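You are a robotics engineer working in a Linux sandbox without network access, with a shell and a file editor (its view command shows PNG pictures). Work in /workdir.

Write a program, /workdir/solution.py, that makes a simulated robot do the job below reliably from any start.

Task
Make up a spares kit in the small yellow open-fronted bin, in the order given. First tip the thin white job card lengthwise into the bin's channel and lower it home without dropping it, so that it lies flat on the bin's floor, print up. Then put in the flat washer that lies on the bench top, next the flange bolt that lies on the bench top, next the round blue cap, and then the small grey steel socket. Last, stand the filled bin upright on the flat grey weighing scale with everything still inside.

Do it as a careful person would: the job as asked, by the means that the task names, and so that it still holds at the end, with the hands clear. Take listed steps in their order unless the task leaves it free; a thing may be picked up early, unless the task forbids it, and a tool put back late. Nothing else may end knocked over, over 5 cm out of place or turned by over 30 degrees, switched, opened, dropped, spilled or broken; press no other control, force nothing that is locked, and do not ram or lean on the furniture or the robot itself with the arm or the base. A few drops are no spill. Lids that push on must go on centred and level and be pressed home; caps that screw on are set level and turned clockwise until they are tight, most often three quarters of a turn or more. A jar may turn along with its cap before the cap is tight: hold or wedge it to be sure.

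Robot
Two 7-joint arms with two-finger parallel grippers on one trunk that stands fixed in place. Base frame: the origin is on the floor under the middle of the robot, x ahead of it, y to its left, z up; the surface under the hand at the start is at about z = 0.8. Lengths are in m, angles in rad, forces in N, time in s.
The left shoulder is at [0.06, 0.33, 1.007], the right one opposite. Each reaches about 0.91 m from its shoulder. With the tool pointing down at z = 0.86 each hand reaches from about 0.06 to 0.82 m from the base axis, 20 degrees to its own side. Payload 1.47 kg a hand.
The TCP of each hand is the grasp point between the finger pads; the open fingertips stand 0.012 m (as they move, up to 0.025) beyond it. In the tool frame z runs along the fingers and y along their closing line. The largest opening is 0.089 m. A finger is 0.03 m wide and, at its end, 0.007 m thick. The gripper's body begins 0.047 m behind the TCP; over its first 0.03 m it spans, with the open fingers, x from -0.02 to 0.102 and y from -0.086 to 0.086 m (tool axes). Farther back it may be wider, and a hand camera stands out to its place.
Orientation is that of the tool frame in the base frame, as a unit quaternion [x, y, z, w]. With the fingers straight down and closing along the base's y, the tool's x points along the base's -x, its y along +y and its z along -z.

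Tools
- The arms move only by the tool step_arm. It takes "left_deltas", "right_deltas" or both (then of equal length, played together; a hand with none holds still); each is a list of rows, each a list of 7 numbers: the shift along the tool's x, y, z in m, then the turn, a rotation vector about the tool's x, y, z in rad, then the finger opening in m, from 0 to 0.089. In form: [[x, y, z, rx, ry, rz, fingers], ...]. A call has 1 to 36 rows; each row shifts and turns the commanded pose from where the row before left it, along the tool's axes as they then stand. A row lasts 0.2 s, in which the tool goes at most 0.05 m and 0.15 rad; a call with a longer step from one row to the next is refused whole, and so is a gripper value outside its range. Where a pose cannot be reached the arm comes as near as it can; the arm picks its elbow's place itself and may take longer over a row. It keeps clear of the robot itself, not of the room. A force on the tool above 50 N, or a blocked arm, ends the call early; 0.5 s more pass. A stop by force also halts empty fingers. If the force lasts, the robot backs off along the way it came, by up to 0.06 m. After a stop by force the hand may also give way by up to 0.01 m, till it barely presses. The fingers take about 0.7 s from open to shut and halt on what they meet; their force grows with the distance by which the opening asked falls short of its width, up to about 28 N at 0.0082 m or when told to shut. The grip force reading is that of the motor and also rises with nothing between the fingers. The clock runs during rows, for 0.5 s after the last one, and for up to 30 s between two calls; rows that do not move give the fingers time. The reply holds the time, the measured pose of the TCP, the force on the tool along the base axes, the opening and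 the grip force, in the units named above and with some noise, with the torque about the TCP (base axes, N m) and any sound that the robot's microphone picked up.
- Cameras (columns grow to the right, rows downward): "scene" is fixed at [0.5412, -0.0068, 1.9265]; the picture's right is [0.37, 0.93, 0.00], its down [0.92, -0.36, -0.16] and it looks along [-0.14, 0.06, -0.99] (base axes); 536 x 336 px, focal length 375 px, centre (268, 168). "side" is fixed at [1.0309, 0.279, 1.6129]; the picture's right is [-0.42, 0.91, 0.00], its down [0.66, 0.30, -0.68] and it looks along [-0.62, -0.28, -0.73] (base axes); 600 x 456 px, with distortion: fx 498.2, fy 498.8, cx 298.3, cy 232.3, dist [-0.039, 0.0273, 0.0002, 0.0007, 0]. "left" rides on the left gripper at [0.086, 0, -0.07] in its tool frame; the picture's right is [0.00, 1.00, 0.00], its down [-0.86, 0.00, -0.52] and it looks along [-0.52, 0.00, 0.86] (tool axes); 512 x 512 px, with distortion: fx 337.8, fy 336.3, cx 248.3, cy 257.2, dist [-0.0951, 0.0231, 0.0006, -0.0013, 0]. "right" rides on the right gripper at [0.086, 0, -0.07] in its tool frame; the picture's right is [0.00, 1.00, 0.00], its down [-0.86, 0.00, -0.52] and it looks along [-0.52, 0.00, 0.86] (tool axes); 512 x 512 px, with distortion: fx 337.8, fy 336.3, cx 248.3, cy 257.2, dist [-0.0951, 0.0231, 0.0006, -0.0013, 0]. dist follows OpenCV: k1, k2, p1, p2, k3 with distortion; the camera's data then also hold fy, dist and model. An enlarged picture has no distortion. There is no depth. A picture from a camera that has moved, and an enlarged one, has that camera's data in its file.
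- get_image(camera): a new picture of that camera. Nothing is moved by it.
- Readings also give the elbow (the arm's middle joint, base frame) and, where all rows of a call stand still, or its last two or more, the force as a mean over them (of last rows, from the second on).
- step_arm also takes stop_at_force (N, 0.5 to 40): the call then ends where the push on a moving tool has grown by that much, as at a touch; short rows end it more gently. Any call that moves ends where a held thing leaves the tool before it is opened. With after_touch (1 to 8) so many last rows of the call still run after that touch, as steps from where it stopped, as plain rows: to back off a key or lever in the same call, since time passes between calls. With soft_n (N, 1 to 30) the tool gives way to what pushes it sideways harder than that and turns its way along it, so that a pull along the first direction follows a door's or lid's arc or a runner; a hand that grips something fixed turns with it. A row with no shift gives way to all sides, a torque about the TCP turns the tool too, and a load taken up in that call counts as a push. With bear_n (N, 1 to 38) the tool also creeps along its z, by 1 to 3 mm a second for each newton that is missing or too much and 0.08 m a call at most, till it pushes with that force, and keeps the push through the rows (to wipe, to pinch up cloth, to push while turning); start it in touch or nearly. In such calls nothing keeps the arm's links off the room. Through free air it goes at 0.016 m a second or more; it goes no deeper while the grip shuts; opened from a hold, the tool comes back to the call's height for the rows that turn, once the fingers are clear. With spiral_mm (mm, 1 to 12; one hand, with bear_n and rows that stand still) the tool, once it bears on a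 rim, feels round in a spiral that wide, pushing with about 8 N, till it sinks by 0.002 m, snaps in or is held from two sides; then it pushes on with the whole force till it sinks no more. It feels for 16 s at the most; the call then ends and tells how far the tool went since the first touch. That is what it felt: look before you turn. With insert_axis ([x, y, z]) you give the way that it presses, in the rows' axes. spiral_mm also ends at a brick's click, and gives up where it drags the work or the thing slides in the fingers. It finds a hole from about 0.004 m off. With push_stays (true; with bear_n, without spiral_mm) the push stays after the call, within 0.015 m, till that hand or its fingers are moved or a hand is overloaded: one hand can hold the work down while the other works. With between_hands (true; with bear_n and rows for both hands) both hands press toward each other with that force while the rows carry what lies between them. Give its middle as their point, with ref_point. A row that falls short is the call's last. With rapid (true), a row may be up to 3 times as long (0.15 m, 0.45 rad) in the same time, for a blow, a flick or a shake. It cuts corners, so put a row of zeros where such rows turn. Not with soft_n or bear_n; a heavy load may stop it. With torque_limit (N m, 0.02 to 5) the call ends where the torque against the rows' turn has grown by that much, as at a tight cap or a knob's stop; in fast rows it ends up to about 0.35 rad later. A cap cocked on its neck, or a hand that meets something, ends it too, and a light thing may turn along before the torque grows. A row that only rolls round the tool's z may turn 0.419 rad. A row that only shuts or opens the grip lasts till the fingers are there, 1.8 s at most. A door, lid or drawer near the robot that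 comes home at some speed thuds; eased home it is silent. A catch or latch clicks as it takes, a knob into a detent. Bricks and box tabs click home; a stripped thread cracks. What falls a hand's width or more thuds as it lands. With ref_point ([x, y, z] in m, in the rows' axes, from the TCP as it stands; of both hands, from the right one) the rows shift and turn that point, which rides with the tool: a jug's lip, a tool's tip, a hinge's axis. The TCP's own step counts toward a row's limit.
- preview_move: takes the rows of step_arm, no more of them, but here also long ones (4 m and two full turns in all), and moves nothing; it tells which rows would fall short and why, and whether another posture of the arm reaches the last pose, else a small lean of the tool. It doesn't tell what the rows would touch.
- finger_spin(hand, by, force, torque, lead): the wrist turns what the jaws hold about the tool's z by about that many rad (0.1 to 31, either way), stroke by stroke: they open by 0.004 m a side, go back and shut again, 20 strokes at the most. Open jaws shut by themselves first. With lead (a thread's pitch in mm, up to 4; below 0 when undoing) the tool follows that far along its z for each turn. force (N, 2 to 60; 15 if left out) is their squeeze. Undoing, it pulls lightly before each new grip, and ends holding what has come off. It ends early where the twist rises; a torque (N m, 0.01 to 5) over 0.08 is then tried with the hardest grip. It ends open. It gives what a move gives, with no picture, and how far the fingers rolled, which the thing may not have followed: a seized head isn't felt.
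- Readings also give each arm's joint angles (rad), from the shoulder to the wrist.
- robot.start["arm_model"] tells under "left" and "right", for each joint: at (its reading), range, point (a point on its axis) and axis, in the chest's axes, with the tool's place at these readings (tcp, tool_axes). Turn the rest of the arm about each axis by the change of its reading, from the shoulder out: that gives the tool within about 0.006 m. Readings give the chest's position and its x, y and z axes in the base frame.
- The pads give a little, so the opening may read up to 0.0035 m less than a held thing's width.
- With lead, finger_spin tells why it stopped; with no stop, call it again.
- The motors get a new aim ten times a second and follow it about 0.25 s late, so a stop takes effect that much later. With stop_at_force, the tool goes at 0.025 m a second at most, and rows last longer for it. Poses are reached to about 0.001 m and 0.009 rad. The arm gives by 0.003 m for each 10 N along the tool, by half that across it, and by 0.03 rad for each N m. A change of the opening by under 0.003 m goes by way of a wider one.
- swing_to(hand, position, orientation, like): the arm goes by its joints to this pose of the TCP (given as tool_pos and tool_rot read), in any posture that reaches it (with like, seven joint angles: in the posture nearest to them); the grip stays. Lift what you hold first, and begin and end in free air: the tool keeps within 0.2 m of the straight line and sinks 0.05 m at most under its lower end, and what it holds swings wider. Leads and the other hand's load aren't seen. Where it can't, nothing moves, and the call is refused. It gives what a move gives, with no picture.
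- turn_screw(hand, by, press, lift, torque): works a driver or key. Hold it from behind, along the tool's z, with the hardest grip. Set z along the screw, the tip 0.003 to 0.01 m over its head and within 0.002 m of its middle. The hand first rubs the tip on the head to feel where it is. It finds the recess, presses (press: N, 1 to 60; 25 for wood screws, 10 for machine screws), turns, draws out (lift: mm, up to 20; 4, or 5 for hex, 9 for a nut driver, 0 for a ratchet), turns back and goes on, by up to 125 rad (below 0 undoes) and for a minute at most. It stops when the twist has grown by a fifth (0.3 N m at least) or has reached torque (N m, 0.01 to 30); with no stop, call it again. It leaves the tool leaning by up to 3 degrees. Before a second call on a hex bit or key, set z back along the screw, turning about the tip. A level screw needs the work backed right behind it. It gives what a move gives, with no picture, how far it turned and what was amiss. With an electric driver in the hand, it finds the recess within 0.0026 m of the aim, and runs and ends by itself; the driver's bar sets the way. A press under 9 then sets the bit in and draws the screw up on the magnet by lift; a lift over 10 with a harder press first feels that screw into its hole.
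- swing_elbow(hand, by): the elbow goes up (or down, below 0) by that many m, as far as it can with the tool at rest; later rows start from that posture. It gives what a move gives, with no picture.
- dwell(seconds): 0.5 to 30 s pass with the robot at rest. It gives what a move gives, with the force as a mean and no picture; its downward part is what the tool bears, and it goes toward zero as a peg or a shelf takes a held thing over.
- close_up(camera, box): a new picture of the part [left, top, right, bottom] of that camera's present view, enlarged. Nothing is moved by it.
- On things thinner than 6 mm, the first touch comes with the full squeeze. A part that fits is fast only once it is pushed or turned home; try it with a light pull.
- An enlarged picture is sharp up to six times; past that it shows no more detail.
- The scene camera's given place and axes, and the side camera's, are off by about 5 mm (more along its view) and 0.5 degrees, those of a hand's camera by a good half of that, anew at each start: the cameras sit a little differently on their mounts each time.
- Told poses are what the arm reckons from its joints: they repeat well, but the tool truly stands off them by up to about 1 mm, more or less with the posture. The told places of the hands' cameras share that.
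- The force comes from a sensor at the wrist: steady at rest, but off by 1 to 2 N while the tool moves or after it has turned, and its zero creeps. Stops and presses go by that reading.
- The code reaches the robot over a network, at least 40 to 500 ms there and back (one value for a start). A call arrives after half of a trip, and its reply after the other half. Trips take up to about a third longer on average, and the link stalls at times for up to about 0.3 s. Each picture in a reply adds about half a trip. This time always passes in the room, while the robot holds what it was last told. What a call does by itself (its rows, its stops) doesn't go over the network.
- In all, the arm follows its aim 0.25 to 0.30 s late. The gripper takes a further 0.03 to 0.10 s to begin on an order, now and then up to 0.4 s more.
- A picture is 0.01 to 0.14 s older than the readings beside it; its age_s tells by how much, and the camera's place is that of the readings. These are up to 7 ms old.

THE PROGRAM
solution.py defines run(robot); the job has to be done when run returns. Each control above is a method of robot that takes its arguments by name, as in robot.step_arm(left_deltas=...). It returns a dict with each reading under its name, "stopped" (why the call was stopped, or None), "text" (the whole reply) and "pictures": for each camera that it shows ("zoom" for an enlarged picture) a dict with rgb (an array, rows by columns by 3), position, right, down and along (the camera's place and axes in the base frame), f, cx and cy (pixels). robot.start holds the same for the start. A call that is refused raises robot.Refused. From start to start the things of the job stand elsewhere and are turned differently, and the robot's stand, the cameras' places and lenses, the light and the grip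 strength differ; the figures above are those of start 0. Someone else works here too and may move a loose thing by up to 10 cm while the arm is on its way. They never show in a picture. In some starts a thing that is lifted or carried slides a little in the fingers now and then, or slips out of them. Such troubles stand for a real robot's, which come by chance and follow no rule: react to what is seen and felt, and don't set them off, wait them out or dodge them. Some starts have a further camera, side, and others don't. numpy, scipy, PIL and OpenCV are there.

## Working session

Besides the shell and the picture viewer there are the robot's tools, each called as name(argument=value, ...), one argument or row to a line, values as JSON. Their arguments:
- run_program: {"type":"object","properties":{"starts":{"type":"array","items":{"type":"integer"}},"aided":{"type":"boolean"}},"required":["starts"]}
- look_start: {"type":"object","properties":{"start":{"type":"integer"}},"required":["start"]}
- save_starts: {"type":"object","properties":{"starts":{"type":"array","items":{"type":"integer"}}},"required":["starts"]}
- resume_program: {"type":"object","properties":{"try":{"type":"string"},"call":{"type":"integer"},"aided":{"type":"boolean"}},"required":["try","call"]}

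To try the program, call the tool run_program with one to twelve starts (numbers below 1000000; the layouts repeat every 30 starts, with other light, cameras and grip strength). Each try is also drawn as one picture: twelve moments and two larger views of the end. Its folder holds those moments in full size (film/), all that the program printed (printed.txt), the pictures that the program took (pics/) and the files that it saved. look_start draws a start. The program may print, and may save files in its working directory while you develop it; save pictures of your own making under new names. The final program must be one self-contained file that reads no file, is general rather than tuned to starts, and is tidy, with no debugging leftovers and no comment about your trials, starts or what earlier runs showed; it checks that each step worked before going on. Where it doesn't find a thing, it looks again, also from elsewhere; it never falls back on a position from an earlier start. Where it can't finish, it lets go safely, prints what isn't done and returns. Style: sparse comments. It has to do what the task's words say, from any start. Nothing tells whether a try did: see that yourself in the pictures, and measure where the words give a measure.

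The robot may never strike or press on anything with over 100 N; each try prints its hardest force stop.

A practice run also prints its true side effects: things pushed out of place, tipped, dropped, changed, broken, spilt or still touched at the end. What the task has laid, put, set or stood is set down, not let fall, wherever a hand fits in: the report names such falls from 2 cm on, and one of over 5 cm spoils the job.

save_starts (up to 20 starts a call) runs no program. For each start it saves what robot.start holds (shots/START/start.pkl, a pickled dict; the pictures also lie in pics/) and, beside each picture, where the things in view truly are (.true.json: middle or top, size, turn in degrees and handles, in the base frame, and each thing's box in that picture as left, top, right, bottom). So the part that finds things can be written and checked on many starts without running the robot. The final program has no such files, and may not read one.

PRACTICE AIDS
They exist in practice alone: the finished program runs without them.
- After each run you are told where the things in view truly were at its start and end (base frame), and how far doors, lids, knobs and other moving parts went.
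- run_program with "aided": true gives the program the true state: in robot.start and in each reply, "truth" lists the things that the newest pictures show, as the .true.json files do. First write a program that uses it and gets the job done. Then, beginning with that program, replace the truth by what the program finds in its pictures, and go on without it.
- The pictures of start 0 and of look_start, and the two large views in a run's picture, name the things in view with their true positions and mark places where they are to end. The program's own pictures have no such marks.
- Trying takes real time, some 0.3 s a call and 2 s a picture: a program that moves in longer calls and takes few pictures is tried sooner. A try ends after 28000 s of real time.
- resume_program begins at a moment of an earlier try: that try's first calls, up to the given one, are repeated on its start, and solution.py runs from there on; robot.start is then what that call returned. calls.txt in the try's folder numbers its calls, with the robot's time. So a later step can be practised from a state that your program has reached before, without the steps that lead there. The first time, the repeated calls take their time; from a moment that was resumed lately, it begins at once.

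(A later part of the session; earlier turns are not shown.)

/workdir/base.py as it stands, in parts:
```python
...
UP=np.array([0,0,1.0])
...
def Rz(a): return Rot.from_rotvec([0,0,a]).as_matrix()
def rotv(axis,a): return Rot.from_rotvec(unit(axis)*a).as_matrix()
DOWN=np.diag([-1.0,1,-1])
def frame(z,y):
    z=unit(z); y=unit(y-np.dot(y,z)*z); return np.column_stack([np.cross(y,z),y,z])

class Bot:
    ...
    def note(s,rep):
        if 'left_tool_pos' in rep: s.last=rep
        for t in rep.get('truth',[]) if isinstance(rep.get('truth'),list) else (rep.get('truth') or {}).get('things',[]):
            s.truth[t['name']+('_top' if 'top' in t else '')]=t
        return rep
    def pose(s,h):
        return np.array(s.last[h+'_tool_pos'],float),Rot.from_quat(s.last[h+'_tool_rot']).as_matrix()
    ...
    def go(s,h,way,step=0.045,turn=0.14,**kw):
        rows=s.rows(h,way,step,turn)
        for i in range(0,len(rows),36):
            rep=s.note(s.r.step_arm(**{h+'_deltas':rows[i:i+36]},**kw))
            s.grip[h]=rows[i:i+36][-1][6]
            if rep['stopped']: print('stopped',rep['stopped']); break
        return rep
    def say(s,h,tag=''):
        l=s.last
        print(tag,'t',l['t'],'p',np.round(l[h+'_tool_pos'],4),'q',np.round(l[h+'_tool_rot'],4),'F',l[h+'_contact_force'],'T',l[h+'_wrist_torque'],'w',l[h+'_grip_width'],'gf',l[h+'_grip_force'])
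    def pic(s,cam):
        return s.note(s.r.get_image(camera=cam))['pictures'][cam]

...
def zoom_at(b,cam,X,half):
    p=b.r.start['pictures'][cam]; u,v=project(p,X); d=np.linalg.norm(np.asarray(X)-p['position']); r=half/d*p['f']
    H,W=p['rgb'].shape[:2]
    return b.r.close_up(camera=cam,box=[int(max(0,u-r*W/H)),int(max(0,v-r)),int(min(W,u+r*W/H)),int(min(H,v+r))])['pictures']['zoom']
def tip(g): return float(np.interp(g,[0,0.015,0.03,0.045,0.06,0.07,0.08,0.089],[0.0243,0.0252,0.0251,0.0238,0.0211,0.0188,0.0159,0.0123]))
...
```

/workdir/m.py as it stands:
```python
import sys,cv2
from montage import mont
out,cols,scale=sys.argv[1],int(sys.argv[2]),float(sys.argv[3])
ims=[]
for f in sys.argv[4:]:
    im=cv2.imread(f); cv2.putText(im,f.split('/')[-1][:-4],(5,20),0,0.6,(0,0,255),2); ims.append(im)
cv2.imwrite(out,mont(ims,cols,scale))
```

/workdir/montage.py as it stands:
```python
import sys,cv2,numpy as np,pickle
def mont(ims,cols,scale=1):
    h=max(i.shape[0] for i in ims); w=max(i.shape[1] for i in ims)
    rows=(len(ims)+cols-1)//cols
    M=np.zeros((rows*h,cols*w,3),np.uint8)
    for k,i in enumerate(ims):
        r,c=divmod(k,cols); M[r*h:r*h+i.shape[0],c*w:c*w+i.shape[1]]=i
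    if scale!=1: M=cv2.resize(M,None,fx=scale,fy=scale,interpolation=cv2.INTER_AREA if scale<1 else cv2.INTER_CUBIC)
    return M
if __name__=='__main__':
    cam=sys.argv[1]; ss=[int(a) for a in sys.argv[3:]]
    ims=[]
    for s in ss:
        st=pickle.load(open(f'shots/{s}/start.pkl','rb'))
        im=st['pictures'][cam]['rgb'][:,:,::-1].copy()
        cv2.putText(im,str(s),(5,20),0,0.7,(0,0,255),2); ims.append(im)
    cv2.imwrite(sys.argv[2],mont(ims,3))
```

```bash
cd /workdir; cat > e1.py <<'E'
def card(b,tag=''):
    b.pic('left'); t=b.truth['job card']; return np.array(t['centre']),t['yaw']
def run(robot):
    b=Bot(robot); T=b.truth
    c,yaw=card(b); sg=-1
    for F,v,g,rot in ((2,0.005,0.045,0),(5,0.005,0.045,0),(12,0.005,0.045,0),(25,0.005,0.045,0),(5,0.002,0.045,0),(5,0.012,0.045,0),(5,0.005,0.0,0),(5,0.005,0.045,1),(12,0.005,0.045,1)):
        P=lambda z:np.array([c[0],c[1],z]); R=Rz(0.8)@DOWN
        b.go('left',[(P(0.85),R,g),(P(0.8255),R,g)])
        r=b.note(robot.step_arm(left_deltas=[[0,0,0,0,0,0,g]]*4,bear_n=F)); p0,R0=b.pose('left')
        d=R.T@np.array([sg*v,0,0]); n=round(0.06/v)
        if rot: rows=[[0,0,0,0,0,sg*0.06,g]]*10
        else: rows=[[*d,0,0,0,g]]*n
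        r=b.note(robot.step_arm(left_deltas=rows,bear_n=F)); p1,R1=b.pose('left'); f=r['left_contact_force']
        b.go('left',[(p1+[0,0,0.03],R1)])
        c1,yaw1=card(b)
        print(F,v,g,'tool',np.round(p1-p0,4),np.round(np.degrees(Rot.from_matrix(R1@R0.T).as_rotvec()[2]),1),'card',np.round(c1-c,3),yaw1-yaw,f,r['stopped'])
        c,yaw=c1,yaw1; sg=-sg
E
cat base.py e1.py > solution.py
```

```text
(no output)
```

run_program(
  starts=[12],
  aided=true,
)

```text
start 12: the program ran to its end; ended at 70 s after 46 calls; force stops 0; side effects: none; picture: runs/010_start12/film.png
truly, at the start (base frame, m): job card middle [0.519, 0.407, 0.8], turned 57.0 degrees; small bolt bin top [0.57, 0.0, 0.804], turned 180.0 degrees; washer middle [0.589, 0.154, 0.801], turned -83.0 degrees; flange bolt middle [0.326, 0.117, 0.808], turned -35.0 degrees; new breather cap middle [0.468, 0.075, 0.808], turned -179.0 degrees; socket middle [0.629, 0.235, 0.814], turned 106.0 degrees; small bolt bin middle [0.57, 0.002, 0.837], turned 180.0 degrees; bench scale middle [0.405, -0.351, 0.809], turned -85.0 degrees
truly, at the end (base frame, m): job card middle [0.491, 0.414, 0.8], turned 55.0 degrees; small bolt bin top [0.57, 0.0, 0.804], turned 180.0 degrees; washer middle [0.589, 0.154, 0.801], turned -83.0 degrees; flange bolt middle [0.326, 0.117, 0.808], turned -35.0 degrees; new breather cap middle [0.468, 0.075, 0.808], turned -179.0 degrees; socket middle [0.629, 0.235, 0.814], turned 106.0 degrees; small bolt bin middle [0.57, 0.002, 0.837], turned 180.0 degrees; bench scale middle [0.405, -0.351, 0.809], turned -85.0 degrees; left bench drawer middle [0.494, 0.3, 0.675], slid to 0.0 (shut 0.0, open 0.38); old breather cap middle [0.848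, 0.37, 0.94], turned -90.0 degrees; front right nut middle [0.834, 0.278, 0.929], turned -90.0 degrees; selector housing middle [0.9, 0.37, 0.914], turned -90.0 degrees; bronze bush middle [0.82, 0.15, 0.815], turned -90.0 degrees
truly, parts that move: left bench drawer slides from 0 (shut) to 380 (open) mm: 0 at the start, 0 to 0 on the way, 0 at the end
2 0.005 0.045 tool [-0.0604  0.0002 -0.0002] -0.1 card [-0.022 -0.002  0.   ] 0.0 [0.2, 0.1, 0.6] None
5 0.005 0.045 tool [0.0594 0.     0.0001] -0.0 card [0.043 0.005 0.   ] -1.0 [-2.2, -0.1, 4.3] None
stopped stopped in row 1 (left hand): the held thing left the tool; the commanded pose is now the measured one
12 0.005 0.045 tool [-0.0548  0.0009 -0.0005] 0.2 card [-0.047 -0.002  0.   ] 0.0 [5.1, 0.2, 12.7] None
stopped stopped in row 1 (left hand): the held thing left the tool; the commanded pose is now the measured one
25 0.005 0.045 tool [0.0589 0.0026 0.0002] 0.5 card [0.055 0.004 0.   ] 0.0 [-12.2, -1.4, 24.9] None
5 0.002 0.045 tool [-0.0586 -0.0008  0.0001] 0.0 card [-0.049 -0.003  0.   ] 0.0 [1.8, 0.7, 5.0] None
5 0.012 0.045 tool [ 0.0595 -0.0001 -0.0001] -0.0 card [0.039 0.003 0.   ] 0.0 [-2.1, 0.2, 5.0] None
5 0.005 0.0 tool [-0.0598  0.0006  0.0002] -0.0 card [-0.047  0.001  0.   ] 0.0 [2.1, 0.5, 5.2] None
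5 0.005 0.045 tool [ 0.0002 -0.0003  0.0001] -34.2 card [0.    0.002 0.   ] -2.0 [0.6, -0.6, 3.5] None
12 0.005 0.045 tool [ 0.0011  0.0023 -0.0001] 34.1 card [ 0.    -0.001  0.   ] 1.0 [-0.5, 2.8, 12.0] None
```

```bash
cd /workdir; cat > e1.py <<'E'
def card(b,tag=''):
    b.pic('left'); t=b.truth['job card']; return np.array(t['centre']),t['yaw']
def run(robot):
    b=Bot(robot); T=b.truth
    c,yaw=card(b); sg=-1
    for F,v,g,rot in ((6,0.06,0.085,1),(12,0.06,0.085,1),(12,0.025,0.085,1),(20,0.04,0.085,1),(12,0.04,0.07,1),(12,0.004,0.085,0),(8,0.003,0.085,0)):
        P=lambda z:np.array([c[0],c[1],z]); R=Rz(np.radians(yaw+90))@DOWN
        b.go('left',[(P(0.85),R,g),(P(0.802+tip(g)),R,g)])
        r=b.note(robot.step_arm(left_deltas=[[0,0,0,0,0,0,g]]*5,bear_n=F)); p0,R0=b.pose('left'); b.say('left')
        d=R.T@np.array([sg*v,0,0]); n=round(0.06/v)
        if rot: rows=[[0,0,0,0,0,sg*v,g]]*round(0.6/v)
        else: rows=[[*d,0,0,0,g]]*n
        r=b.note(robot.step_arm(left_deltas=rows,bear_n=F)); p1,R1=b.pose('left'); f=r['left_contact_force']; b.say('left')
        for k in range(2):
            if not b.go('left',[(p1+[0,0,0.03],R1)])['stopped']: break
        c1,yaw1=card(b)
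        print('>>',F,v,g,'tool',np.round(p1-p0,4),np.round(np.degrees(Rot.from_matrix(R1@R0.T).as_rotvec()[2]),1),'card',np.round(c1-c,3),yaw1-yaw,f,r['stopped'])
        c,yaw=c1,yaw1; sg=-sg
E
cat base.py e1.py > solution.py
```

```text
(no output)
```

run_program(
  starts=[12],
  aided=true,
)

```text
start 12: the program ran to its end; ended at 68 s after 42 calls; force stops 0; side effects: none; picture: runs/011_start12/film.png
truly, at the start (base frame, m): job card middle [0.519, 0.407, 0.8], turned 57.0 degrees; small bolt bin top [0.57, 0.0, 0.804], turned 180.0 degrees; washer middle [0.589, 0.154, 0.801], turned -83.0 degrees; flange bolt middle [0.326, 0.117, 0.808], turned -35.0 degrees; new breather cap middle [0.468, 0.075, 0.808], turned -179.0 degrees; socket middle [0.629, 0.235, 0.814], turned 106.0 degrees; small bolt bin middle [0.57, 0.002, 0.837], turned 180.0 degrees; bench scale middle [0.405, -0.351, 0.809], turned -85.0 degrees
truly, at the end (base frame, m): job card middle [0.523, 0.411, 0.8], turned 60.0 degrees; small bolt bin top [0.57, 0.0, 0.804], turned 180.0 degrees; washer middle [0.589, 0.154, 0.801], turned -83.0 degrees; flange bolt middle [0.326, 0.117, 0.808], turned -35.0 degrees; new breather cap middle [0.468, 0.075, 0.808], turned -179.0 degrees; socket middle [0.629, 0.235, 0.814], turned 106.0 degrees; small bolt bin middle [0.57, 0.002, 0.837], turned 180.0 degrees; bench scale middle [0.405, -0.351, 0.809], turned -85.0 degrees; left bench drawer middle [0.494, 0.3, 0.675], slid to 0.0 (shut 0.0, open 0.38); old breather cap middle [0.848, 0.37, 0.94], turned -90.0 degrees; front right nut middle [0.834, 0.278, 0.929], turned -90.0 degrees; selector housing middle [0.9, 0.37, 0.914], turned -90.0 degrees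; bronze bush middle [0.82, 0.15, 0.815], turned -90.0 degrees; oily rag middle [0.886, 0.651, 0.812], its own corners [[0.905, 0.672, 0.801], [0.973, 0.594, 0.802], [0.889, 0.588, 0.821], [0.793, 0.685, 0.802]], 44% lying open; bronze bush middle [0.828, 0.095, 0.815], turned -90.0 degrees; sponge middle [0.7, 0.0, 0.816]
truly, parts that move: left bench drawer slides from 0 (shut) to 380 (open) mm: 0 at the start, 0 to 0 on the way, 0 at the end
hand): the held thing left the tool; the commanded pose is now the measured one
>> 12 0.06 0.085 tool [ 0.0024 -0.0009 -0.0017] -33.7 card [0.    0.003 0.   ] -6.0 [0.3, -0.2, 10.0] None
 t 20.4 p [0.5192 0.4119 0.8126] q [ 0.951 -0.31   0.     0.003] F [-3.7, 0.6, 11.3] T [-0.18, 0.27, -0.03] w 0.0867 gf 5.6
 t 25.9 p [0.5218 0.4125 0.8102] q [ 1.    -0.021  0.002  0.   ] F [1.5, 1.4, 11.5] T [0.05, 0.09, -0.19] w 0.088 gf 6.7
stopped stopped in row 1 (left hand): the held thing left the tool; the commanded pose is now the measured one
>> 12 0.025 0.085 tool [ 0.0026  0.0006 -0.0024] 33.7 card [ 0.002 -0.001  0.   ] 4.0 [1.5, 1.4, 11.5] None
 t 32.3 p [0.5216 0.4109 0.8116] q [ 0.961 -0.276 -0.001  0.004] F [-6.7, 0.2, 20.5] T [-0.3, 0.33, -0.01] w 0.0888 gf 11.7
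 t 36.0 p [0.5245 0.4108 0.8024] q [ 0.838 -0.546  0.006 -0.004] F [0.3, 0.4, 12.2] T [0.07, -0.02, 0.03] w 0.0896 gf 7.4
stopped stopped in row 1 (left hand): the held thing left the tool; the commanded pose is now the measured one
>> 20 0.04 0.085 tool [ 0.0029 -0.0001 -0.0092] -34.1 card [0.001 0.001 0.   ] -2.0 [0.3, 0.4, 12.2] None
 t 41.8 p [0.5233 0.4115 0.8178] q [ 0.957 -0.292  0.001  0.004] F [-4.0, -0.5, 12.4] T [-0.15, 0.22, 0.04] w 0.0715 gf 4.7
 t 45.6 p [0.527  0.4131 0.8168] q [ 1.    -0.001  0.006 -0.003] F [2.8, 2.3, 12.0] T [0.1, 0.06, -0.21] w 0.072 gf 4.4
stopped stopped in row 1 (left hand): the held thing left the tool; the commanded pose is now the measured one
>> 12 0.04 0.07 tool [ 0.0037  0.0016 -0.001 ] 33.8 card [ 0.    -0.001  0.   ] 3.0 [2.8, 2.3, 12.0] None
 t 51.5 p [0.5229 0.4111 0.8125] q [ 0.964 -0.267  0.001  0.003] F [-4.0, 0.7, 11.5] T [-0.14, 0.21, -0.05] w 0.0867 gf 5.0
 t 55.1 p [0.5816 0.4121 0.811 ] q [ 0.964 -0.267  0.001  0.004] F [-6.0, 0.4, 11.4] T [-0.17, 0.22, -0.03] w 0.0877 gf 5.0
stopped stopped in row 1 (left hand): the held thing left the tool; the commanded pose is now the measured one
>> 12 0.004 0.085 tool [ 0.0587  0.001  -0.0015] -0.0 card [0.052 0.    0.   ] 0.0 [-6.0, 0.4, 11.4] None
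 t 60.5 p [0.5745 0.4103 0.8132] q [ 0.964 -0.267  0.003  0.002] F [-1.8, 0.4, 7.0] T [-0.07, 0.1, -0.01] w 0.0856 gf 2.9
 t 65.2 p [0.5189 0.4107 0.8128] q [ 0.963 -0.269  0.007 -0.004] F [3.6, 0.0, 8.4] T [0.2, -0.09, -0.08] w 0.0861 gf 3.7
stopped stopped in row 1 (left hand): the held thing left the tool; the commanded pose is now the measured one
>> 8 0.003 0.085 tool [-0.0556  0.0004 -0.0004] -0.2 card [-0.051  0.001  0.   ] 1.0 [3.6, 0.0, 8.4] None
```

```bash
cd /workdir; cut -c1-170 $(ls -d runs/* | tail -1)/printed.txt
```

```text
 t 6.8 p [0.5191 0.4075 0.8131] q [ 0.959 -0.282 -0.001  0.001] F [-2.6, 0.5, 6.9] T [-0.13, 0.02, 0.02] w 0.0861 gf 3.3
 t 8.0 p [0.5199 0.4076 0.8136] q [ 0.969 -0.249  0.001  0.   ] F [-0.6, 0.1, 2.1] T [-0.04, 0.0, 0.0] w 0.0851 gf 0.9
>> 6 0.06 0.085 tool [0.0008 0.0001 0.0005] 4.0 card [0.    0.001 0.   ] 3.0 [-0.6, 0.1, 2.1] stopped in row 3 (left hand): the held thing left the tool; the commanded po
 t 12.0 p [0.5204 0.4097 0.8124] q [ 0.966 -0.258 -0.001  0.003] F [-3.1, 0.4, 12.3] T [-0.16, 0.1, 0.01] w 0.0872 gf 6.0
 t 14.7 p [0.5228 0.4088 0.8107] q [ 0.85  -0.527  0.001 -0.002] F [0.3, -0.2, 10.0] T [0.0, 0.03, 0.26] w 0.0877 gf 5.3
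stopped stopped in row 1 (left hand): the held thing left the tool; the commanded pose is now the measured one
>> 12 0.06 0.085 tool [ 0.0024 -0.0009 -0.0017] -33.7 card [0.    0.003 0.   ] -6.0 [0.3, -0.2, 10.0] None
 t 20.4 p [0.5192 0.4119 0.8126] q [ 0.951 -0.31   0.     0.003] F [-3.7, 0.6, 11.3] T [-0.18, 0.27, -0.03] w 0.0867 gf 5.6
 t 25.9 p [0.5218 0.4125 0.8102] q [ 1.    -0.021  0.002  0.   ] F [1.5, 1.4, 11.5] T [0.05, 0.09, -0.19] w 0.088 gf 6.7
stopped stopped in row 1 (left hand): the held thing left the tool; the commanded pose is now the measured one
>> 12 0.025 0.085 tool [ 0.0026  0.0006 -0.0024] 33.7 card [ 0.002 -0.001  0.   ] 4.0 [1.5, 1.4, 11.5] None
 t 32.3 p [0.5216 0.4109 0.8116] q [ 0.961 -0.276 -0.001  0.004] F [-6.7, 0.2, 20.5] T [-0.3, 0.33, -0.01] w 0.0888 gf 11.7
 t 36.0 p [0.5245 0.4108 0.8024] q [ 0.838 -0.546  0.006 -0.004] F [0.3, 0.4, 12.2] T [0.07, -0.02, 0.03] w 0.0896 gf 7.4
stopped stopped in row 1 (left hand): the held thing left the tool; the commanded pose is now the measured one
>> 20 0.04 0.085 tool [ 0.0029 -0.0001 -0.0092] -34.1 card [0.001 0.001 0.   ] -2.0 [0.3, 0.4, 12.2] None
 t 41.8 p [0.5233 0.4115 0.8178] q [ 0.957 -0.292  0.001  0.004] F [-4.0, -0.5, 12.4] T [-0.15, 0.22, 0.04] w 0.0715 gf 4.7
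 t 45.6 p [0.527  0.4131 0.8168] q [ 1.    -0.001  0.006 -0.003] F [2.8, 2.3, 12.0] T [0.1, 0.06, -0.21] w 0.072 gf 4.4
stopped stopped in row 1 (left hand): the held thing left the tool; the commanded pose is now the measured one
>> 12 0.04 0.07 tool [ 0.0037  0.0016 -0.001 ] 33.8 card [ 0.    -0.001  0.   ] 3.0 [2.8, 2.3, 12.0] None
 t 51.5 p [0.5229 0.4111 0.8125] q [ 0.964 -0.267  0.001  0.003] F [-4.0, 0.7, 11.5] T [-0.14, 0.21, -0.05] w 0.0867 gf 5.0
 t 55.1 p [0.5816 0.4121 0.811 ] q [ 0.964 -0.267  0.001  0.004] F [-6.0, 0.4, 11.4] T [-0.17, 0.22, -0.03] w 0.0877 gf 5.0
stopped stopped in row 1 (left hand): the held thing left the tool; the commanded pose is now the measured one
>> 12 0.004 0.085 tool [ 0.0587  0.001  -0.0015] -0.0 card [0.052 0.    0.   ] 0.0 [-6.0, 0.4, 11.4] None
 t 60.5 p [0.5745 0.4103 0.8132] q [ 0.964 -0.267  0.003  0.002] F [-1.8, 0.4, 7.0] T [-0.07, 0.1, -0.01] w 0.0856 gf 2.9
 t 65.2 p [0.5189 0.4107 0.8128] q [ 0.963 -0.269  0.007 -0.004] F [3.6, 0.0, 8.4] T [0.2, -0.09, -0.08] w 0.0861 gf 3.7
stopped stopped in row 1 (left hand): the held thing left the tool; the commanded pose is now the measured one
>> 8 0.003 0.085 tool [-0.0556  0.0004 -0.0004] -0.2 card [-0.051  0.001  0.   ] 1.0 [3.6, 0.0, 8.4] None
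```

```bash
cd /workdir; cat > e1.py <<'E'
def card(b,tag=''):
    b.pic('left'); t=b.truth['job card']; return np.array(t['centre']),np.radians(t['yaw'])
def up(b):
    p1,R1=b.pose('left')
    for k in range(2):
        if not b.go('left',[(p1+[0,0,0.03],R1)])['stopped']: break
def run(robot):
    b=Bot(robot); T=b.truth
    c,yaw=card(b); sg=-1
    def trial(tag,off,R,g,rows,F,dz=0.002):
        nonlocal c,yaw
        P=lambda z:np.array([c[0],c[1],z])+off
        b.go('left',[(P(0.85),R,g),(P(0.8+dz+tip(g)),R,g)])
        r=b.note(robot.step_arm(left_deltas=[[0,0,0,0,0,0,g]]*6,bear_n=F)); p0,R0=b.pose('left')
        r=b.note(robot.step_arm(left_deltas=[[*x,g] for x in rows],bear_n=F)); p1,R1=b.pose('left'); f=r['left_contact_force']
        up(b); c1,yaw1=card(b)
        print('>>',tag,F,g,'z',p0[2],'tool',np.round(p1-p0,4),np.round(np.degrees(Rot.from_matrix(R1@R0.T).as_rotvec()[2]),1),'card',np.round(c1-c,3),np.degrees(yaw1-yaw),f,r['stopped'])
        c,yaw=c1,yaw1
    U=lambda:np.array([np.cos(yaw),np.sin(yaw),0]); V=lambda:np.cross(UP,U())
    trial('cage',0,Rz(yaw)@DOWN,0.080,[[0,0,0,0,0,-0.04]]*15,3)
    trial('push back face',-V()*0.052,Rz(yaw)@DOWN,0.0,[[0,0.003,0,0,0,0]]*12,3)
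    trial('push side face',U()*0.086,Rz(yaw)@DOWN,0.0,[[0.003,0,0,0,0,0]]*12,3)
    trial('push pad face',V()*0.005,Rz(yaw)@DOWN,0.089,[[0,-0.003,0,0,0,0]]*3,3)
    R=Rz(yaw)@rotv([1,0,0],0.5)@DOWN
    trial('push tilted',-V()*0.064,R,0.0,[[*(R.T@V()*0.003),0,0,0]]*12,3)
    R=Rz(yaw)@rotv([1,0,0],0.5)@DOWN
    trial('push tilted back',V()*0.045,R,0.0,[[*(R.T@V()*-0.003),0,0,0]]*12,3)
    R=Rz(yaw)@rotv([0,1,0],0.5)@DOWN
    trial('cage tilted',0,R,0.080,[[0,0.003,0,0,0,0]]*8,3,0.008)
E
cat base.py e1.py > solution.py
```

```text
(no output)
```

run_program(
  starts=[12],
  aided=true,
)

```text
start 12: the program ran to its end; ended at 55 s after 36 calls; force stops 0; side effects: none; picture: runs/012_start12/film.png
truly, at the start (base frame, m): job card middle [0.519, 0.407, 0.8], turned 57.0 degrees; small bolt bin top [0.57, 0.0, 0.804], turned 180.0 degrees; washer middle [0.589, 0.154, 0.801], turned -83.0 degrees; flange bolt middle [0.326, 0.117, 0.808], turned -35.0 degrees; new breather cap middle [0.468, 0.075, 0.808], turned -179.0 degrees; socket middle [0.629, 0.235, 0.814], turned 106.0 degrees; small bolt bin middle [0.57, 0.002, 0.837], turned 180.0 degrees; bench scale middle [0.405, -0.351, 0.809], turned -85.0 degrees
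truly, at the end (base frame, m): job card middle [0.472, 0.397, 0.8], turned 63.0 degrees; small bolt bin top [0.57, 0.0, 0.804], turned 180.0 degrees; washer middle [0.589, 0.154, 0.801], turned -83.0 degrees; flange bolt middle [0.326, 0.117, 0.808], turned -35.0 degrees; new breather cap middle [0.468, 0.075, 0.808], turned -179.0 degrees; socket middle [0.629, 0.235, 0.814], turned 106.0 degrees; small bolt bin middle [0.57, 0.002, 0.837], turned 180.0 degrees; bench scale middle [0.405, -0.351, 0.809], turned -85.0 degrees; left bench drawer middle [0.494, 0.3, 0.675], slid to 0.0 (shut 0.0, open 0.38); old breather cap middle [0.848, 0.37, 0.94], turned -90.0 degrees; front right nut middle [0.834, 0.278, 0.929], turned -90.0 degrees; bronze bush middle [0.82, 0.15, 0.815], turned -90.0 degrees; selector housing middle [0.9, 0.37, 0.914], turned -90.0 degrees
truly, parts that move: left bench drawer slides from 0 (shut) to 380 (open) mm: 0 at the start, 0 to 0 on the way, 0 at the end
>> cage 3 0.08 z 0.8151 tool [ 0.0002 -0.0004  0.0003] 34.2 card [ 0.    -0.003  0.   ] 5.999999999999996 [0.9, 0.2, 2.5] None
>> push back face 3 0.0 z 0.8239 tool [-0.0321  0.0166  0.0001] -0.0 card [-0.02   0.011  0.   ] 0.0 [1.1, -0.4, 2.5] None
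>> push side face 3 0.0 z 0.8239 tool [-0.0163 -0.0323  0.0001] -0.0 card [-0.013 -0.025  0.   ] 0.0 [0.9, 1.8, 2.9] None
>> push pad face 3 0.089 z 0.812 tool [ 0.0077 -0.0044  0.0001] -0.2 card [0. 0. 0.] 0.0 [-0.1, 0.3, 0.1] None
>> push tilted 3 0.0 z 0.8234 tool [-0.0317  0.0162  0.    ] 0.0 card [-0.01   0.005  0.   ] 0.0 [0.3, -0.3, 2.2] None
>> push tilted back 3 0.0 z 0.8233 tool [ 0.0294 -0.014  -0.0001] 0.2 card [ 0.014 -0.008  0.   ] 0.0 [-4.4, 2.5, 9.0] None
>> cage tilted 3 0.08 z 0.8202 tool [-0.0215  0.0108  0.0003] -0.2 card [-0.018  0.01   0.   ] 0.0 [-0.2, 0.0, 4.6] None
```

```bash
cd /workdir; python3 - <<'E'
s=open('e1.py').read()
i=s.index("    trial('cage',")
s=s[:i]+'''    trial('side off',V()*0.060+U()*0.045,Rz(yaw+np.pi/2)@DOWN,0.0,[[0.003,0,0,0,0,0]]*14,3)
    trial('side off',-V()*0.060-U()*0.045,Rz(yaw+np.pi/2)@DOWN,0.0,[[-0.003,0,0,0,0,0]]*14,1.5)
    trial('side off g',V()*0.060+U()*0.040,Rz(yaw+np.pi/2)@DOWN,0.015,[[0.003,0,0,0,0,0]]*14,2)
    trial('side fence',U()*0.086,Rz(yaw)@DOWN,0.04,[[0.003,0,0,0,0,0]]*20,2)
    trial('side fence',-U()*0.086,Rz(yaw)@DOWN,0.04,[[-0.003,0,0,0,0,0]]*20,4)
'''
open('e1.py','w').write(s)
E
cat base.py e1.py > solution.py
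```

```text
(no output)
```

run_program(
  starts=[12],
  aided=true,
)

```text
start 12: the program ran to its end; ended at 50 s after 26 calls; force stops 0; side effects: none; picture: runs/013_start12/film.png
truly, at the start (base frame, m): job card middle [0.519, 0.407, 0.8], turned 57.0 degrees; small bolt bin top [0.57, 0.0, 0.804], turned 180.0 degrees; washer middle [0.589, 0.154, 0.801], turned -83.0 degrees; flange bolt middle [0.326, 0.117, 0.808], turned -35.0 degrees; new breather cap middle [0.468, 0.075, 0.808], turned -179.0 degrees; socket middle [0.629, 0.235, 0.814], turned 106.0 degrees; small bolt bin middle [0.57, 0.002, 0.837], turned 180.0 degrees; bench scale middle [0.405, -0.351, 0.809], turned -85.0 degrees
truly, at the end (base frame, m): job card middle [0.54, 0.387, 0.8], turned 36.0 degrees; small bolt bin top [0.57, 0.0, 0.804], turned 180.0 degrees; washer middle [0.589, 0.154, 0.801], turned -83.0 degrees; flange bolt middle [0.326, 0.117, 0.808], turned -35.0 degrees; new breather cap middle [0.468, 0.075, 0.808], turned -179.0 degrees; socket middle [0.629, 0.235, 0.814], turned 106.0 degrees; small bolt bin middle [0.57, 0.002, 0.837], turned 180.0 degrees; bench scale middle [0.405, -0.351, 0.809], turned -85.0 degrees; left bench drawer middle [0.494, 0.3, 0.675], slid to 0.0 (shut 0.0, open 0.38); front right nut middle [0.834, 0.278, 0.929], turned -90.0 degrees; old breather cap middle [0.848, 0.37, 0.94], turned -90.0 degrees; bronze bush middle [0.82, 0.15, 0.815], turned -90.0 degrees; sponge middle [0.7, 0.0, 0.816]; selector housing middle [0.9, 0.37, 0.914], turned -90.0 degrees; bronze bush middle [0.828, 0.095, 0.815], turned -90.0 degrees
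truly, parts that move: left bench drawer slides from 0 (shut) to 380 (open) mm: 0 at the start, 0 to 0 on the way, 0 at the end
>> side off 3 0.0 z 0.824 tool [ 0.0347 -0.0225  0.    ] 0.0 card [ 0.023 -0.017  0.   ] -7.0000000000000036 [-1.3, 0.8, 3.6] None
>> side off 1.5 0.0 z 0.8239 tool [-0.0324  0.0267  0.0004] -0.0 card [-0.017  0.018  0.   ] -9.0 [-0.1, 0.3, 0.2] None
>> side off g 2 0.015 z 0.825 tool [ 0.0272 -0.0313  0.    ] 0.0 card [ 0.015 -0.021  0.   ] -5.000000000000001 [-0.8, 1.0, 2.6] None
>> side fence 2 0.04 z 0.8238 tool [-0.0487 -0.0354  0.    ] -0.0 card [-0.043 -0.031  0.   ] 0.0 [0.7, 1.2, 2.5] None
>> side fence 4 0.04 z 0.8237 tool [0.0484 0.0353 0.0001] 0.0 card [0.043 0.031 0.   ] 0.0 [-1.6, -1.1, 3.5] None
```

```bash
cd /workdir
cat > e1.py <<'E'
H='left'
def card(b,tag=''):
    b.pic(H); t=b.truth['job card']; bn=b.truth['small bolt bin']
    c=np.array(t['centre']); R=Rz(np.radians(bn['yaw']))
    print(tag,'card',c,t['yaw'],'tilt',t['tilt'],t['foot_top_z'],'inbin',np.round(R.T@(c-bn['centre'])*1000)[:2],'bin',bn['centre'],bn['yaw'],bn['tilt'],'F',b.last[H+'_contact_force'])
    return c,np.radians(t['yaw'])
def run(robot):
    b=Bot(robot); T=b.truth
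    b.go('right',[((0.3,-0.35,1.1),DOWN)])
    t=T['job card']; c=np.array(t['centre'])
    P=lambda z:np.array([c[0]+0.02,c[1],z])
    R=DOWN
    b.go(H,[(P(0.85),R,0.03),(P(0.826),R,0.03)])
    b.note(robot.step_arm(left_deltas=[[0,0,0,0,0,0,0.03]]*4,bear_n=8))
    b.note(robot.step_arm(left_deltas=[[0.003,0,0,0,0,0,0.03]]*10,bear_n=8))
    b.go(H,[(P(0.85),R)])
    c,a=card(b)
    u=np.array([np.cos(a),np.sin(a),0]); u*=np.sign(u[0]); R=Rz(np.arctan2(u[1],u[0]))@DOWN
    e=c-u*(0.0635+0.001)
    b.go(H,[((e[0],e[1],0.86),R,0.089)])
    b.go(H,[((e[0],e[1],0.811),R,0.089),(None,None,None,2)],step=0.01)
    b.go(H,[(None,None,0.066,4)]); b.say(H)
    p,R=b.pose(H)
    far=R.T@(c+u*0.0635-p); print('far in tool',far)
    b.go(H,[((e[0],e[1],0.97),R)],step=0.02); card(b)
    bn=T['small bolt bin']; B=Rz(np.radians(bn['yaw'])); bc=np.array([*bn['centre'][:2],0.804])
    back=B[:,1]; W=lambda s,h:bc+back*(0.0715-s)+UP*h
    yaw=np.arctan2(back[1],back[0])%(2*np.pi)
    th=np.radians(20); Rt=Rz(yaw)@rotv([0,1,0],th)@DOWN
    b.go(H,[((0.45,0.12,0.99),Rz(yaw/3)@DOWN),((0.5,0.12,0.99),Rz(yaw*2/3)@DOWN),(W(0.045,0.1)-Rt@far,Rt)]); print(b.last['left_joint angles']); card(b,'hover')
    b.go(H,[(W(0.045,0.02)-Rt@far,Rt)],step=0.01); card(b,'low')
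    b.go(H,[(W(0.045,0.001)-Rt@far,Rt),(None,None,None,2)],step=0.004); card(b,'down')
    zoom_at(b,'side',W(0.1,0.04),0.08)
    b.go(H,[(None,None,0.089,4)]); card(b,'open')
    p,R=b.pose(H); b.go(H,[(p-back*0.025+UP*0.01,R),(p-back*0.025+UP*0.08,R)],step=0.01); card(b,'left')
    zoom_at(b,'side',W(0.1,0.04),0.08)
E
cat base.py e1.py > solution.py
```

```text
(no output)
```

run_program(
  starts=[8],
  aided=true,
)

```text
start 8: the program ran to its end; ended at 39 s after 24 calls; force stops 0; side effects: none; picture: runs/014_start8/film.png
truly, at the start (base frame, m): job card middle [0.395, 0.119, 0.8], turned 0.0 degrees; small bolt bin top [0.593, 0.038, 0.804], turned -163.0 degrees; washer middle [0.431, 0.01, 0.801], turned -152.0 degrees; flange bolt middle [0.418, -0.135, 0.808], turned 142.0 degrees; new breather cap middle [0.507, 0.212, 0.808], turned 26.0 degrees; socket middle [0.704, 0.145, 0.814], turned 148.0 degrees; small bolt bin middle [0.592, 0.04, 0.837], turned -163.0 degrees; bench scale middle [0.515, -0.3, 0.809], turned -74.0 degrees; bench scale tare button middle [0.448, -0.377, 0.819], slid to -0.0 (shut 0.0, open 0.002)
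truly, at the end (base frame, m): job card middle [0.582, 0.073, 0.823], turned -73.0 degrees; small bolt bin top [0.593, 0.038, 0.804], turned -163.0 degrees; washer middle [0.431, 0.01, 0.801], turned -152.0 degrees; flange bolt middle [0.418, -0.135, 0.808], turned 142.0 degrees; new breather cap middle [0.507, 0.212, 0.808], turned 26.0 degrees; socket middle [0.704, 0.145, 0.814], turned 148.0 degrees; small bolt bin middle [0.592, 0.04, 0.837], turned -163.0 degrees; bench scale middle [0.515, -0.3, 0.809], turned -74.0 degrees; sponge middle [0.75, 0.0, 0.816]; left bench drawer middle [0.544, 0.3, 0.675], slid to 0.0 (shut 0.0, open 0.38); bench scale tare button middle [0.448, -0.377, 0.819], slid to -0.0 (shut 0.0, open 0.002); bronze bush middle [0.87, 0.15, 0.815], turned -90.0 degrees; bronze bush middle [0.878, 0.095, 0.815], turned -90.0 degrees; bronze bush middle [0.886, 0.04, 0.815], turned -90.0 degrees
truly, parts that move: bench scale tare button slides from 0 (shut) to 2 (open) mm: -0 at the start, -0 to -0 on the way, -0 at the end; left bench drawer slides from 0 (shut) to 380 (open) mm: 0 at the start, 0 to 0 on the way, 0 at the end
 card [0.37  0.118 0.8  ] 0.0 tilt 0 [0.8, 0.8] inbin [ 189. -139.] bin [0.592, 0.04, 0.837] -163.0 0 F [-0.1, -0.1, 0.3]
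 t 15.9 p [0.3056 0.1179 0.8113] q [-0.001  1.    -0.001 -0.001] F [-0.1, -0.3, 0.5] T [0.04, -0.04, 0.0] w 0.076 gf 22.7
far in tool [-0.12792231 -0.00013348  0.01104421]
 card [0.369 0.118 0.958] 0.0 tilt 0 [0.958, 0.959] inbin [ 190. -140.] bin [0.592, 0.04, 0.837] -163.0 0 F [0.0, 0.0, 0.0]
[0.635, 0.475, -0.187, 1.424, -0.171, 1.489, 2.353]
hover card [0.583 0.071 0.927] -74.0 tilt 20 [0.905, 0.948] inbin [ -0. -32.] bin [0.592, 0.04, 0.837] -163.0 0 F [-0.2, -0.8, 0.6]
low card [0.582 0.073 0.847] -73.0 tilt 19 [0.826, 0.868] inbin [ -0. -34.] bin [0.592, 0.04, 0.837] -163.0 0 F [-0.3, -0.7, 0.6]
down card [0.583 0.072 0.827] -73.0 tilt 19 [0.805, 0.848] inbin [ -1. -33.] bin [0.592, 0.04, 0.837] -163.0 0 F [-0.2, -0.7, 0.5]
open card [0.582 0.073 0.823] -73.0 tilt 17 [0.804, 0.842] inbin [ -0. -34.] bin [0.592, 0.04, 0.837] -163.0 0 F [-0.2, -0.7, 0.5]
left card [0.582 0.073 0.823] -73.0 tilt 17 [0.804, 0.842] inbin [ -0. -34.] bin [0.592, 0.04, 0.837] -163.0 0 F [-0.2, -0.6, 0.5]
```

```bash
cd /workdir; cat > e1.py <<'E'
H='left'
def card(b,tag=''):
    b.pic(H); t=b.truth['job card']; bn=b.truth['small bolt bin']
    c=np.array(t['centre']); R=Rz(np.radians(bn['yaw']))
    print(tag,'card',t['yaw'],'tilt',t['tilt'],t['foot_top_z'],'inbin',np.round(R.T@(c-bn['centre'])*1000)[:2],'bin',bn['centre'],bn['yaw'],bn['tilt'],'F',b.last[H+'_contact_force'])
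    return c,np.radians(t['yaw'])
def run(robot):
    b=Bot(robot); T=b.truth; b.pic(H)
    bn=T['small bolt bin']; B=Rz(np.radians(bn['yaw'])); bc=np.array([*bn['centre'][:2],0.804])
    back=B[:,1]; W=lambda s,h:bc+back*(0.0715-s)+UP*h
    w=0.03; c=0.009
    def pose(s,h,phi):
        phi=np.radians(phi); z=back*np.cos(phi)-UP*np.sin(phi); n=back*np.sin(phi)+UP*np.cos(phi)
        return W(s/1000,h/1000)-z*(tip(w)-c)+n*w/2,frame(z,n),w
    b.go(H,[pose(180,100,65),pose(176,38,65)],step=0.02); print(b.last['left_joint angles']); card(b,'ready')
    for s,h,phi in ((165,39,65),(155,51,65),(135,51,65),(116,51,65),(120,41,72),(123,30,82),(125,20,90),(126,14,91),(127,12,91),(129,12,91)):
        b.go(H,[pose(s,h,phi)],step=0.002,turn=0.04); card(b,(s,h,phi))
    b.go(H,[pose(128,25,91)],step=0.002); card(b,'up')
    b.go(H,[pose(128,90,91)],step=0.01); card(b,'up')
E
cat base.py e1.py > solution.py
```

```text
(no output)
```

resume_program(
  try="014_start8",
  call=24,
  aided=true,
)

```text
start 8: the program ran to its end; ended at 76 s after 27 calls; force stops 0; side effects: none; picture: runs/015_start8/film.png
truly, at the start (base frame, m): job card middle [0.395, 0.119, 0.8], turned 0.0 degrees; small bolt bin top [0.593, 0.038, 0.804], turned -163.0 degrees; washer middle [0.431, 0.01, 0.801], turned -152.0 degrees; flange bolt middle [0.418, -0.135, 0.808], turned 142.0 degrees; new breather cap middle [0.507, 0.212, 0.808], turned 26.0 degrees; socket middle [0.704, 0.145, 0.814], turned 148.0 degrees; small bolt bin middle [0.592, 0.04, 0.837], turned -163.0 degrees; bench scale middle [0.515, -0.3, 0.809], turned -74.0 degrees; bench scale tare button middle [0.448, -0.377, 0.819], slid to -0.0 (shut 0.0, open 0.002)
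truly, at the end (base frame, m): job card middle [0.573, 0.087, 0.821], turned -73.0 degrees; small bolt bin top [0.579, 0.065, 0.804], turned -163.0 degrees; washer middle [0.431, 0.01, 0.801], turned -152.0 degrees; flange bolt middle [0.418, -0.135, 0.808], turned 142.0 degrees; new breather cap middle [0.507, 0.212, 0.808], turned 26.0 degrees; socket middle [0.704, 0.145, 0.814], turned 148.0 degrees; small bolt bin middle [0.579, 0.067, 0.837], turned -163.0 degrees; bench scale middle [0.515, -0.3, 0.809], turned -74.0 degrees; sponge middle [0.75, 0.0, 0.816]; bronze bush middle [0.87, 0.15, 0.815], turned -90.0 degrees; bronze bush middle [0.878, 0.095, 0.815], turned -90.0 degrees; left bench drawer middle [0.544, 0.3, 0.675], slid to 0.0 (shut 0.0, open 0.38); bench scale tare button middle [0.448, -0.377, 0.819], slid to -0.0 (shut 0.0, open 0.002); bronze bush middle [0.886, 0.04, 0.815], turned -90.0 degrees; rubber stamp middle [0.68, -0.269, 0.839], turned -90.0 degrees; spare battery pack middle [0.91, -0.189, 0.829], turned -82.0 degrees
truly, parts that move: bench scale tare button slides from 0 (shut) to 2 (open) mm: -0 at the start, -0 to -0 on the way, -0 at the end; left bench drawer slides from 0 (shut) to 380 (open) mm: 0 at the start, 0 to 0 on the way, 0 at the end
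[0.276, 0.25, 0.003, 2.126, 0.649, 0.623, 0.07]
ready card -73.0 tilt 17 [0.804, 0.842] inbin [ -0. -34.] bin [0.592, 0.04, 0.837] -163.0 0 F [-0.8, -1.3, 0.7]
(165, 39, 65) card -73.0 tilt 17 [0.804, 0.841] inbin [ -0. -32.] bin [0.592, 0.04, 0.837] -163.0 0 F [-0.5, -1.4, 0.7]
(155, 51, 65) card -73.0 tilt 15 [0.804, 0.838] inbin [ -0. -21.] bin [0.592, 0.04, 0.837] -163.0 0 F [-0.5, -1.3, 0.6]
(135, 51, 65) card -73.0 tilt 15 [0.804, 0.838] inbin [ -0. -21.] bin [0.592, 0.04, 0.837] -163.0 0 F [-0.6, -1.3, 0.6]
(116, 51, 65) card -73.0 tilt 15 [0.804, 0.838] inbin [ -0. -21.] bin [0.592, 0.04, 0.837] -163.0 0 F [-0.7, -1.2, 0.6]
(120, 41, 72) card -73.0 tilt 15 [0.804, 0.838] inbin [ -0. -21.] bin [0.592, 0.04, 0.837] -163.0 0 F [-0.6, -1.5, 0.7]
(123, 30, 82) card -73.0 tilt 15 [0.804, 0.838] inbin [ -0. -21.] bin [0.592, 0.04, 0.837] -163.0 0 F [-2.2, -1.1, 6.9]
(125, 20, 90) card -73.0 tilt 15 [0.804, 0.838] inbin [  0. -20.] bin [0.593, 0.04, 0.837] -163.0 0 F [-0.5, -1.6, 13.2]
(126, 14, 91) card -73.0 tilt 15 [0.804, 0.837] inbin [  0. -20.] bin [0.593, 0.04, 0.837] -163.0 0 F [1.7, -6.7, 23.7]
(127, 12, 91) card -73.0 tilt 15 [0.804, 0.838] inbin [  1. -22.] bin [0.588, 0.051, 0.837] -163.0 0 F [2.2, -8.6, 30.7]
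(129, 12, 91) card -73.0 tilt 15 [0.804, 0.838] inbin [ -0. -22.] bin [0.586, 0.055, 0.837] -163.0 0 F [3.6, -12.1, 33.6]
stopped stopped in row 5 (left hand): the held thing left the tool; the commanded pose is now the measured one
up card -73.0 tilt 15 [0.804, 0.838] inbin [  1. -22.] bin [0.579, 0.067, 0.837] -163.0 0 F [-4.5, 0.6, 12.9]
up card -73.0 tilt 15 [0.804, 0.838] inbin [ -0. -21.] bin [0.579, 0.067, 0.837] -163.0 0 F [-0.5, -1.3, 0.7]
```

```bash
cd /workdir; D=$(ls -d runs/* | tail -1); cut -c1-170 $D/printed.txt; python3 m.py v/a.png 4 0.8 $(ls $D/pics/*_left.png | tail -12)
```

```text
[0.276, 0.25, 0.003, 2.126, 0.649, 0.623, 0.07]
ready card -73.0 tilt 17 [0.804, 0.842] inbin [ -0. -34.] bin [0.592, 0.04, 0.837] -163.0 0 F [-0.8, -1.3, 0.7]
(165, 39, 65) card -73.0 tilt 17 [0.804, 0.841] inbin [ -0. -32.] bin [0.592, 0.04, 0.837] -163.0 0 F [-0.5, -1.4, 0.7]
(155, 51, 65) card -73.0 tilt 15 [0.804, 0.838] inbin [ -0. -21.] bin [0.592, 0.04, 0.837] -163.0 0 F [-0.5, -1.3, 0.6]
(135, 51, 65) card -73.0 tilt 15 [0.804, 0.838] inbin [ -0. -21.] bin [0.592, 0.04, 0.837] -163.0 0 F [-0.6, -1.3, 0.6]
(116, 51, 65) card -73.0 tilt 15 [0.804, 0.838] inbin [ -0. -21.] bin [0.592, 0.04, 0.837] -163.0 0 F [-0.7, -1.2, 0.6]
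(120, 41, 72) card -73.0 tilt 15 [0.804, 0.838] inbin [ -0. -21.] bin [0.592, 0.04, 0.837] -163.0 0 F [-0.6, -1.5, 0.7]
(123, 30, 82) card -73.0 tilt 15 [0.804, 0.838] inbin [ -0. -21.] bin [0.592, 0.04, 0.837] -163.0 0 F [-2.2, -1.1, 6.9]
(125, 20, 90) card -73.0 tilt 15 [0.804, 0.838] inbin [  0. -20.] bin [0.593, 0.04, 0.837] -163.0 0 F [-0.5, -1.6, 13.2]
(126, 14, 91) card -73.0 tilt 15 [0.804, 0.837] inbin [  0. -20.] bin [0.593, 0.04, 0.837] -163.0 0 F [1.7, -6.7, 23.7]
(127, 12, 91) card -73.0 tilt 15 [0.804, 0.838] inbin [  1. -22.] bin [0.588, 0.051, 0.837] -163.0 0 F [2.2, -8.6, 30.7]
(129, 12, 91) card -73.0 tilt 15 [0.804, 0.838] inbin [ -0. -22.] bin [0.586, 0.055, 0.837] -163.0 0 F [3.6, -12.1, 33.6]
stopped stopped in row 5 (left hand): the held thing left the tool; the commanded pose is now the measured one
up card -73.0 tilt 15 [0.804, 0.838] inbin [  1. -22.] bin [0.579, 0.067, 0.837] -163.0 0 F [-4.5, 0.6, 12.9]
up card -73.0 tilt 15 [0.804, 0.838] inbin [ -0. -21.] bin [0.579, 0.067, 0.837] -163.0 0 F [-0.5, -1.3, 0.7]
```

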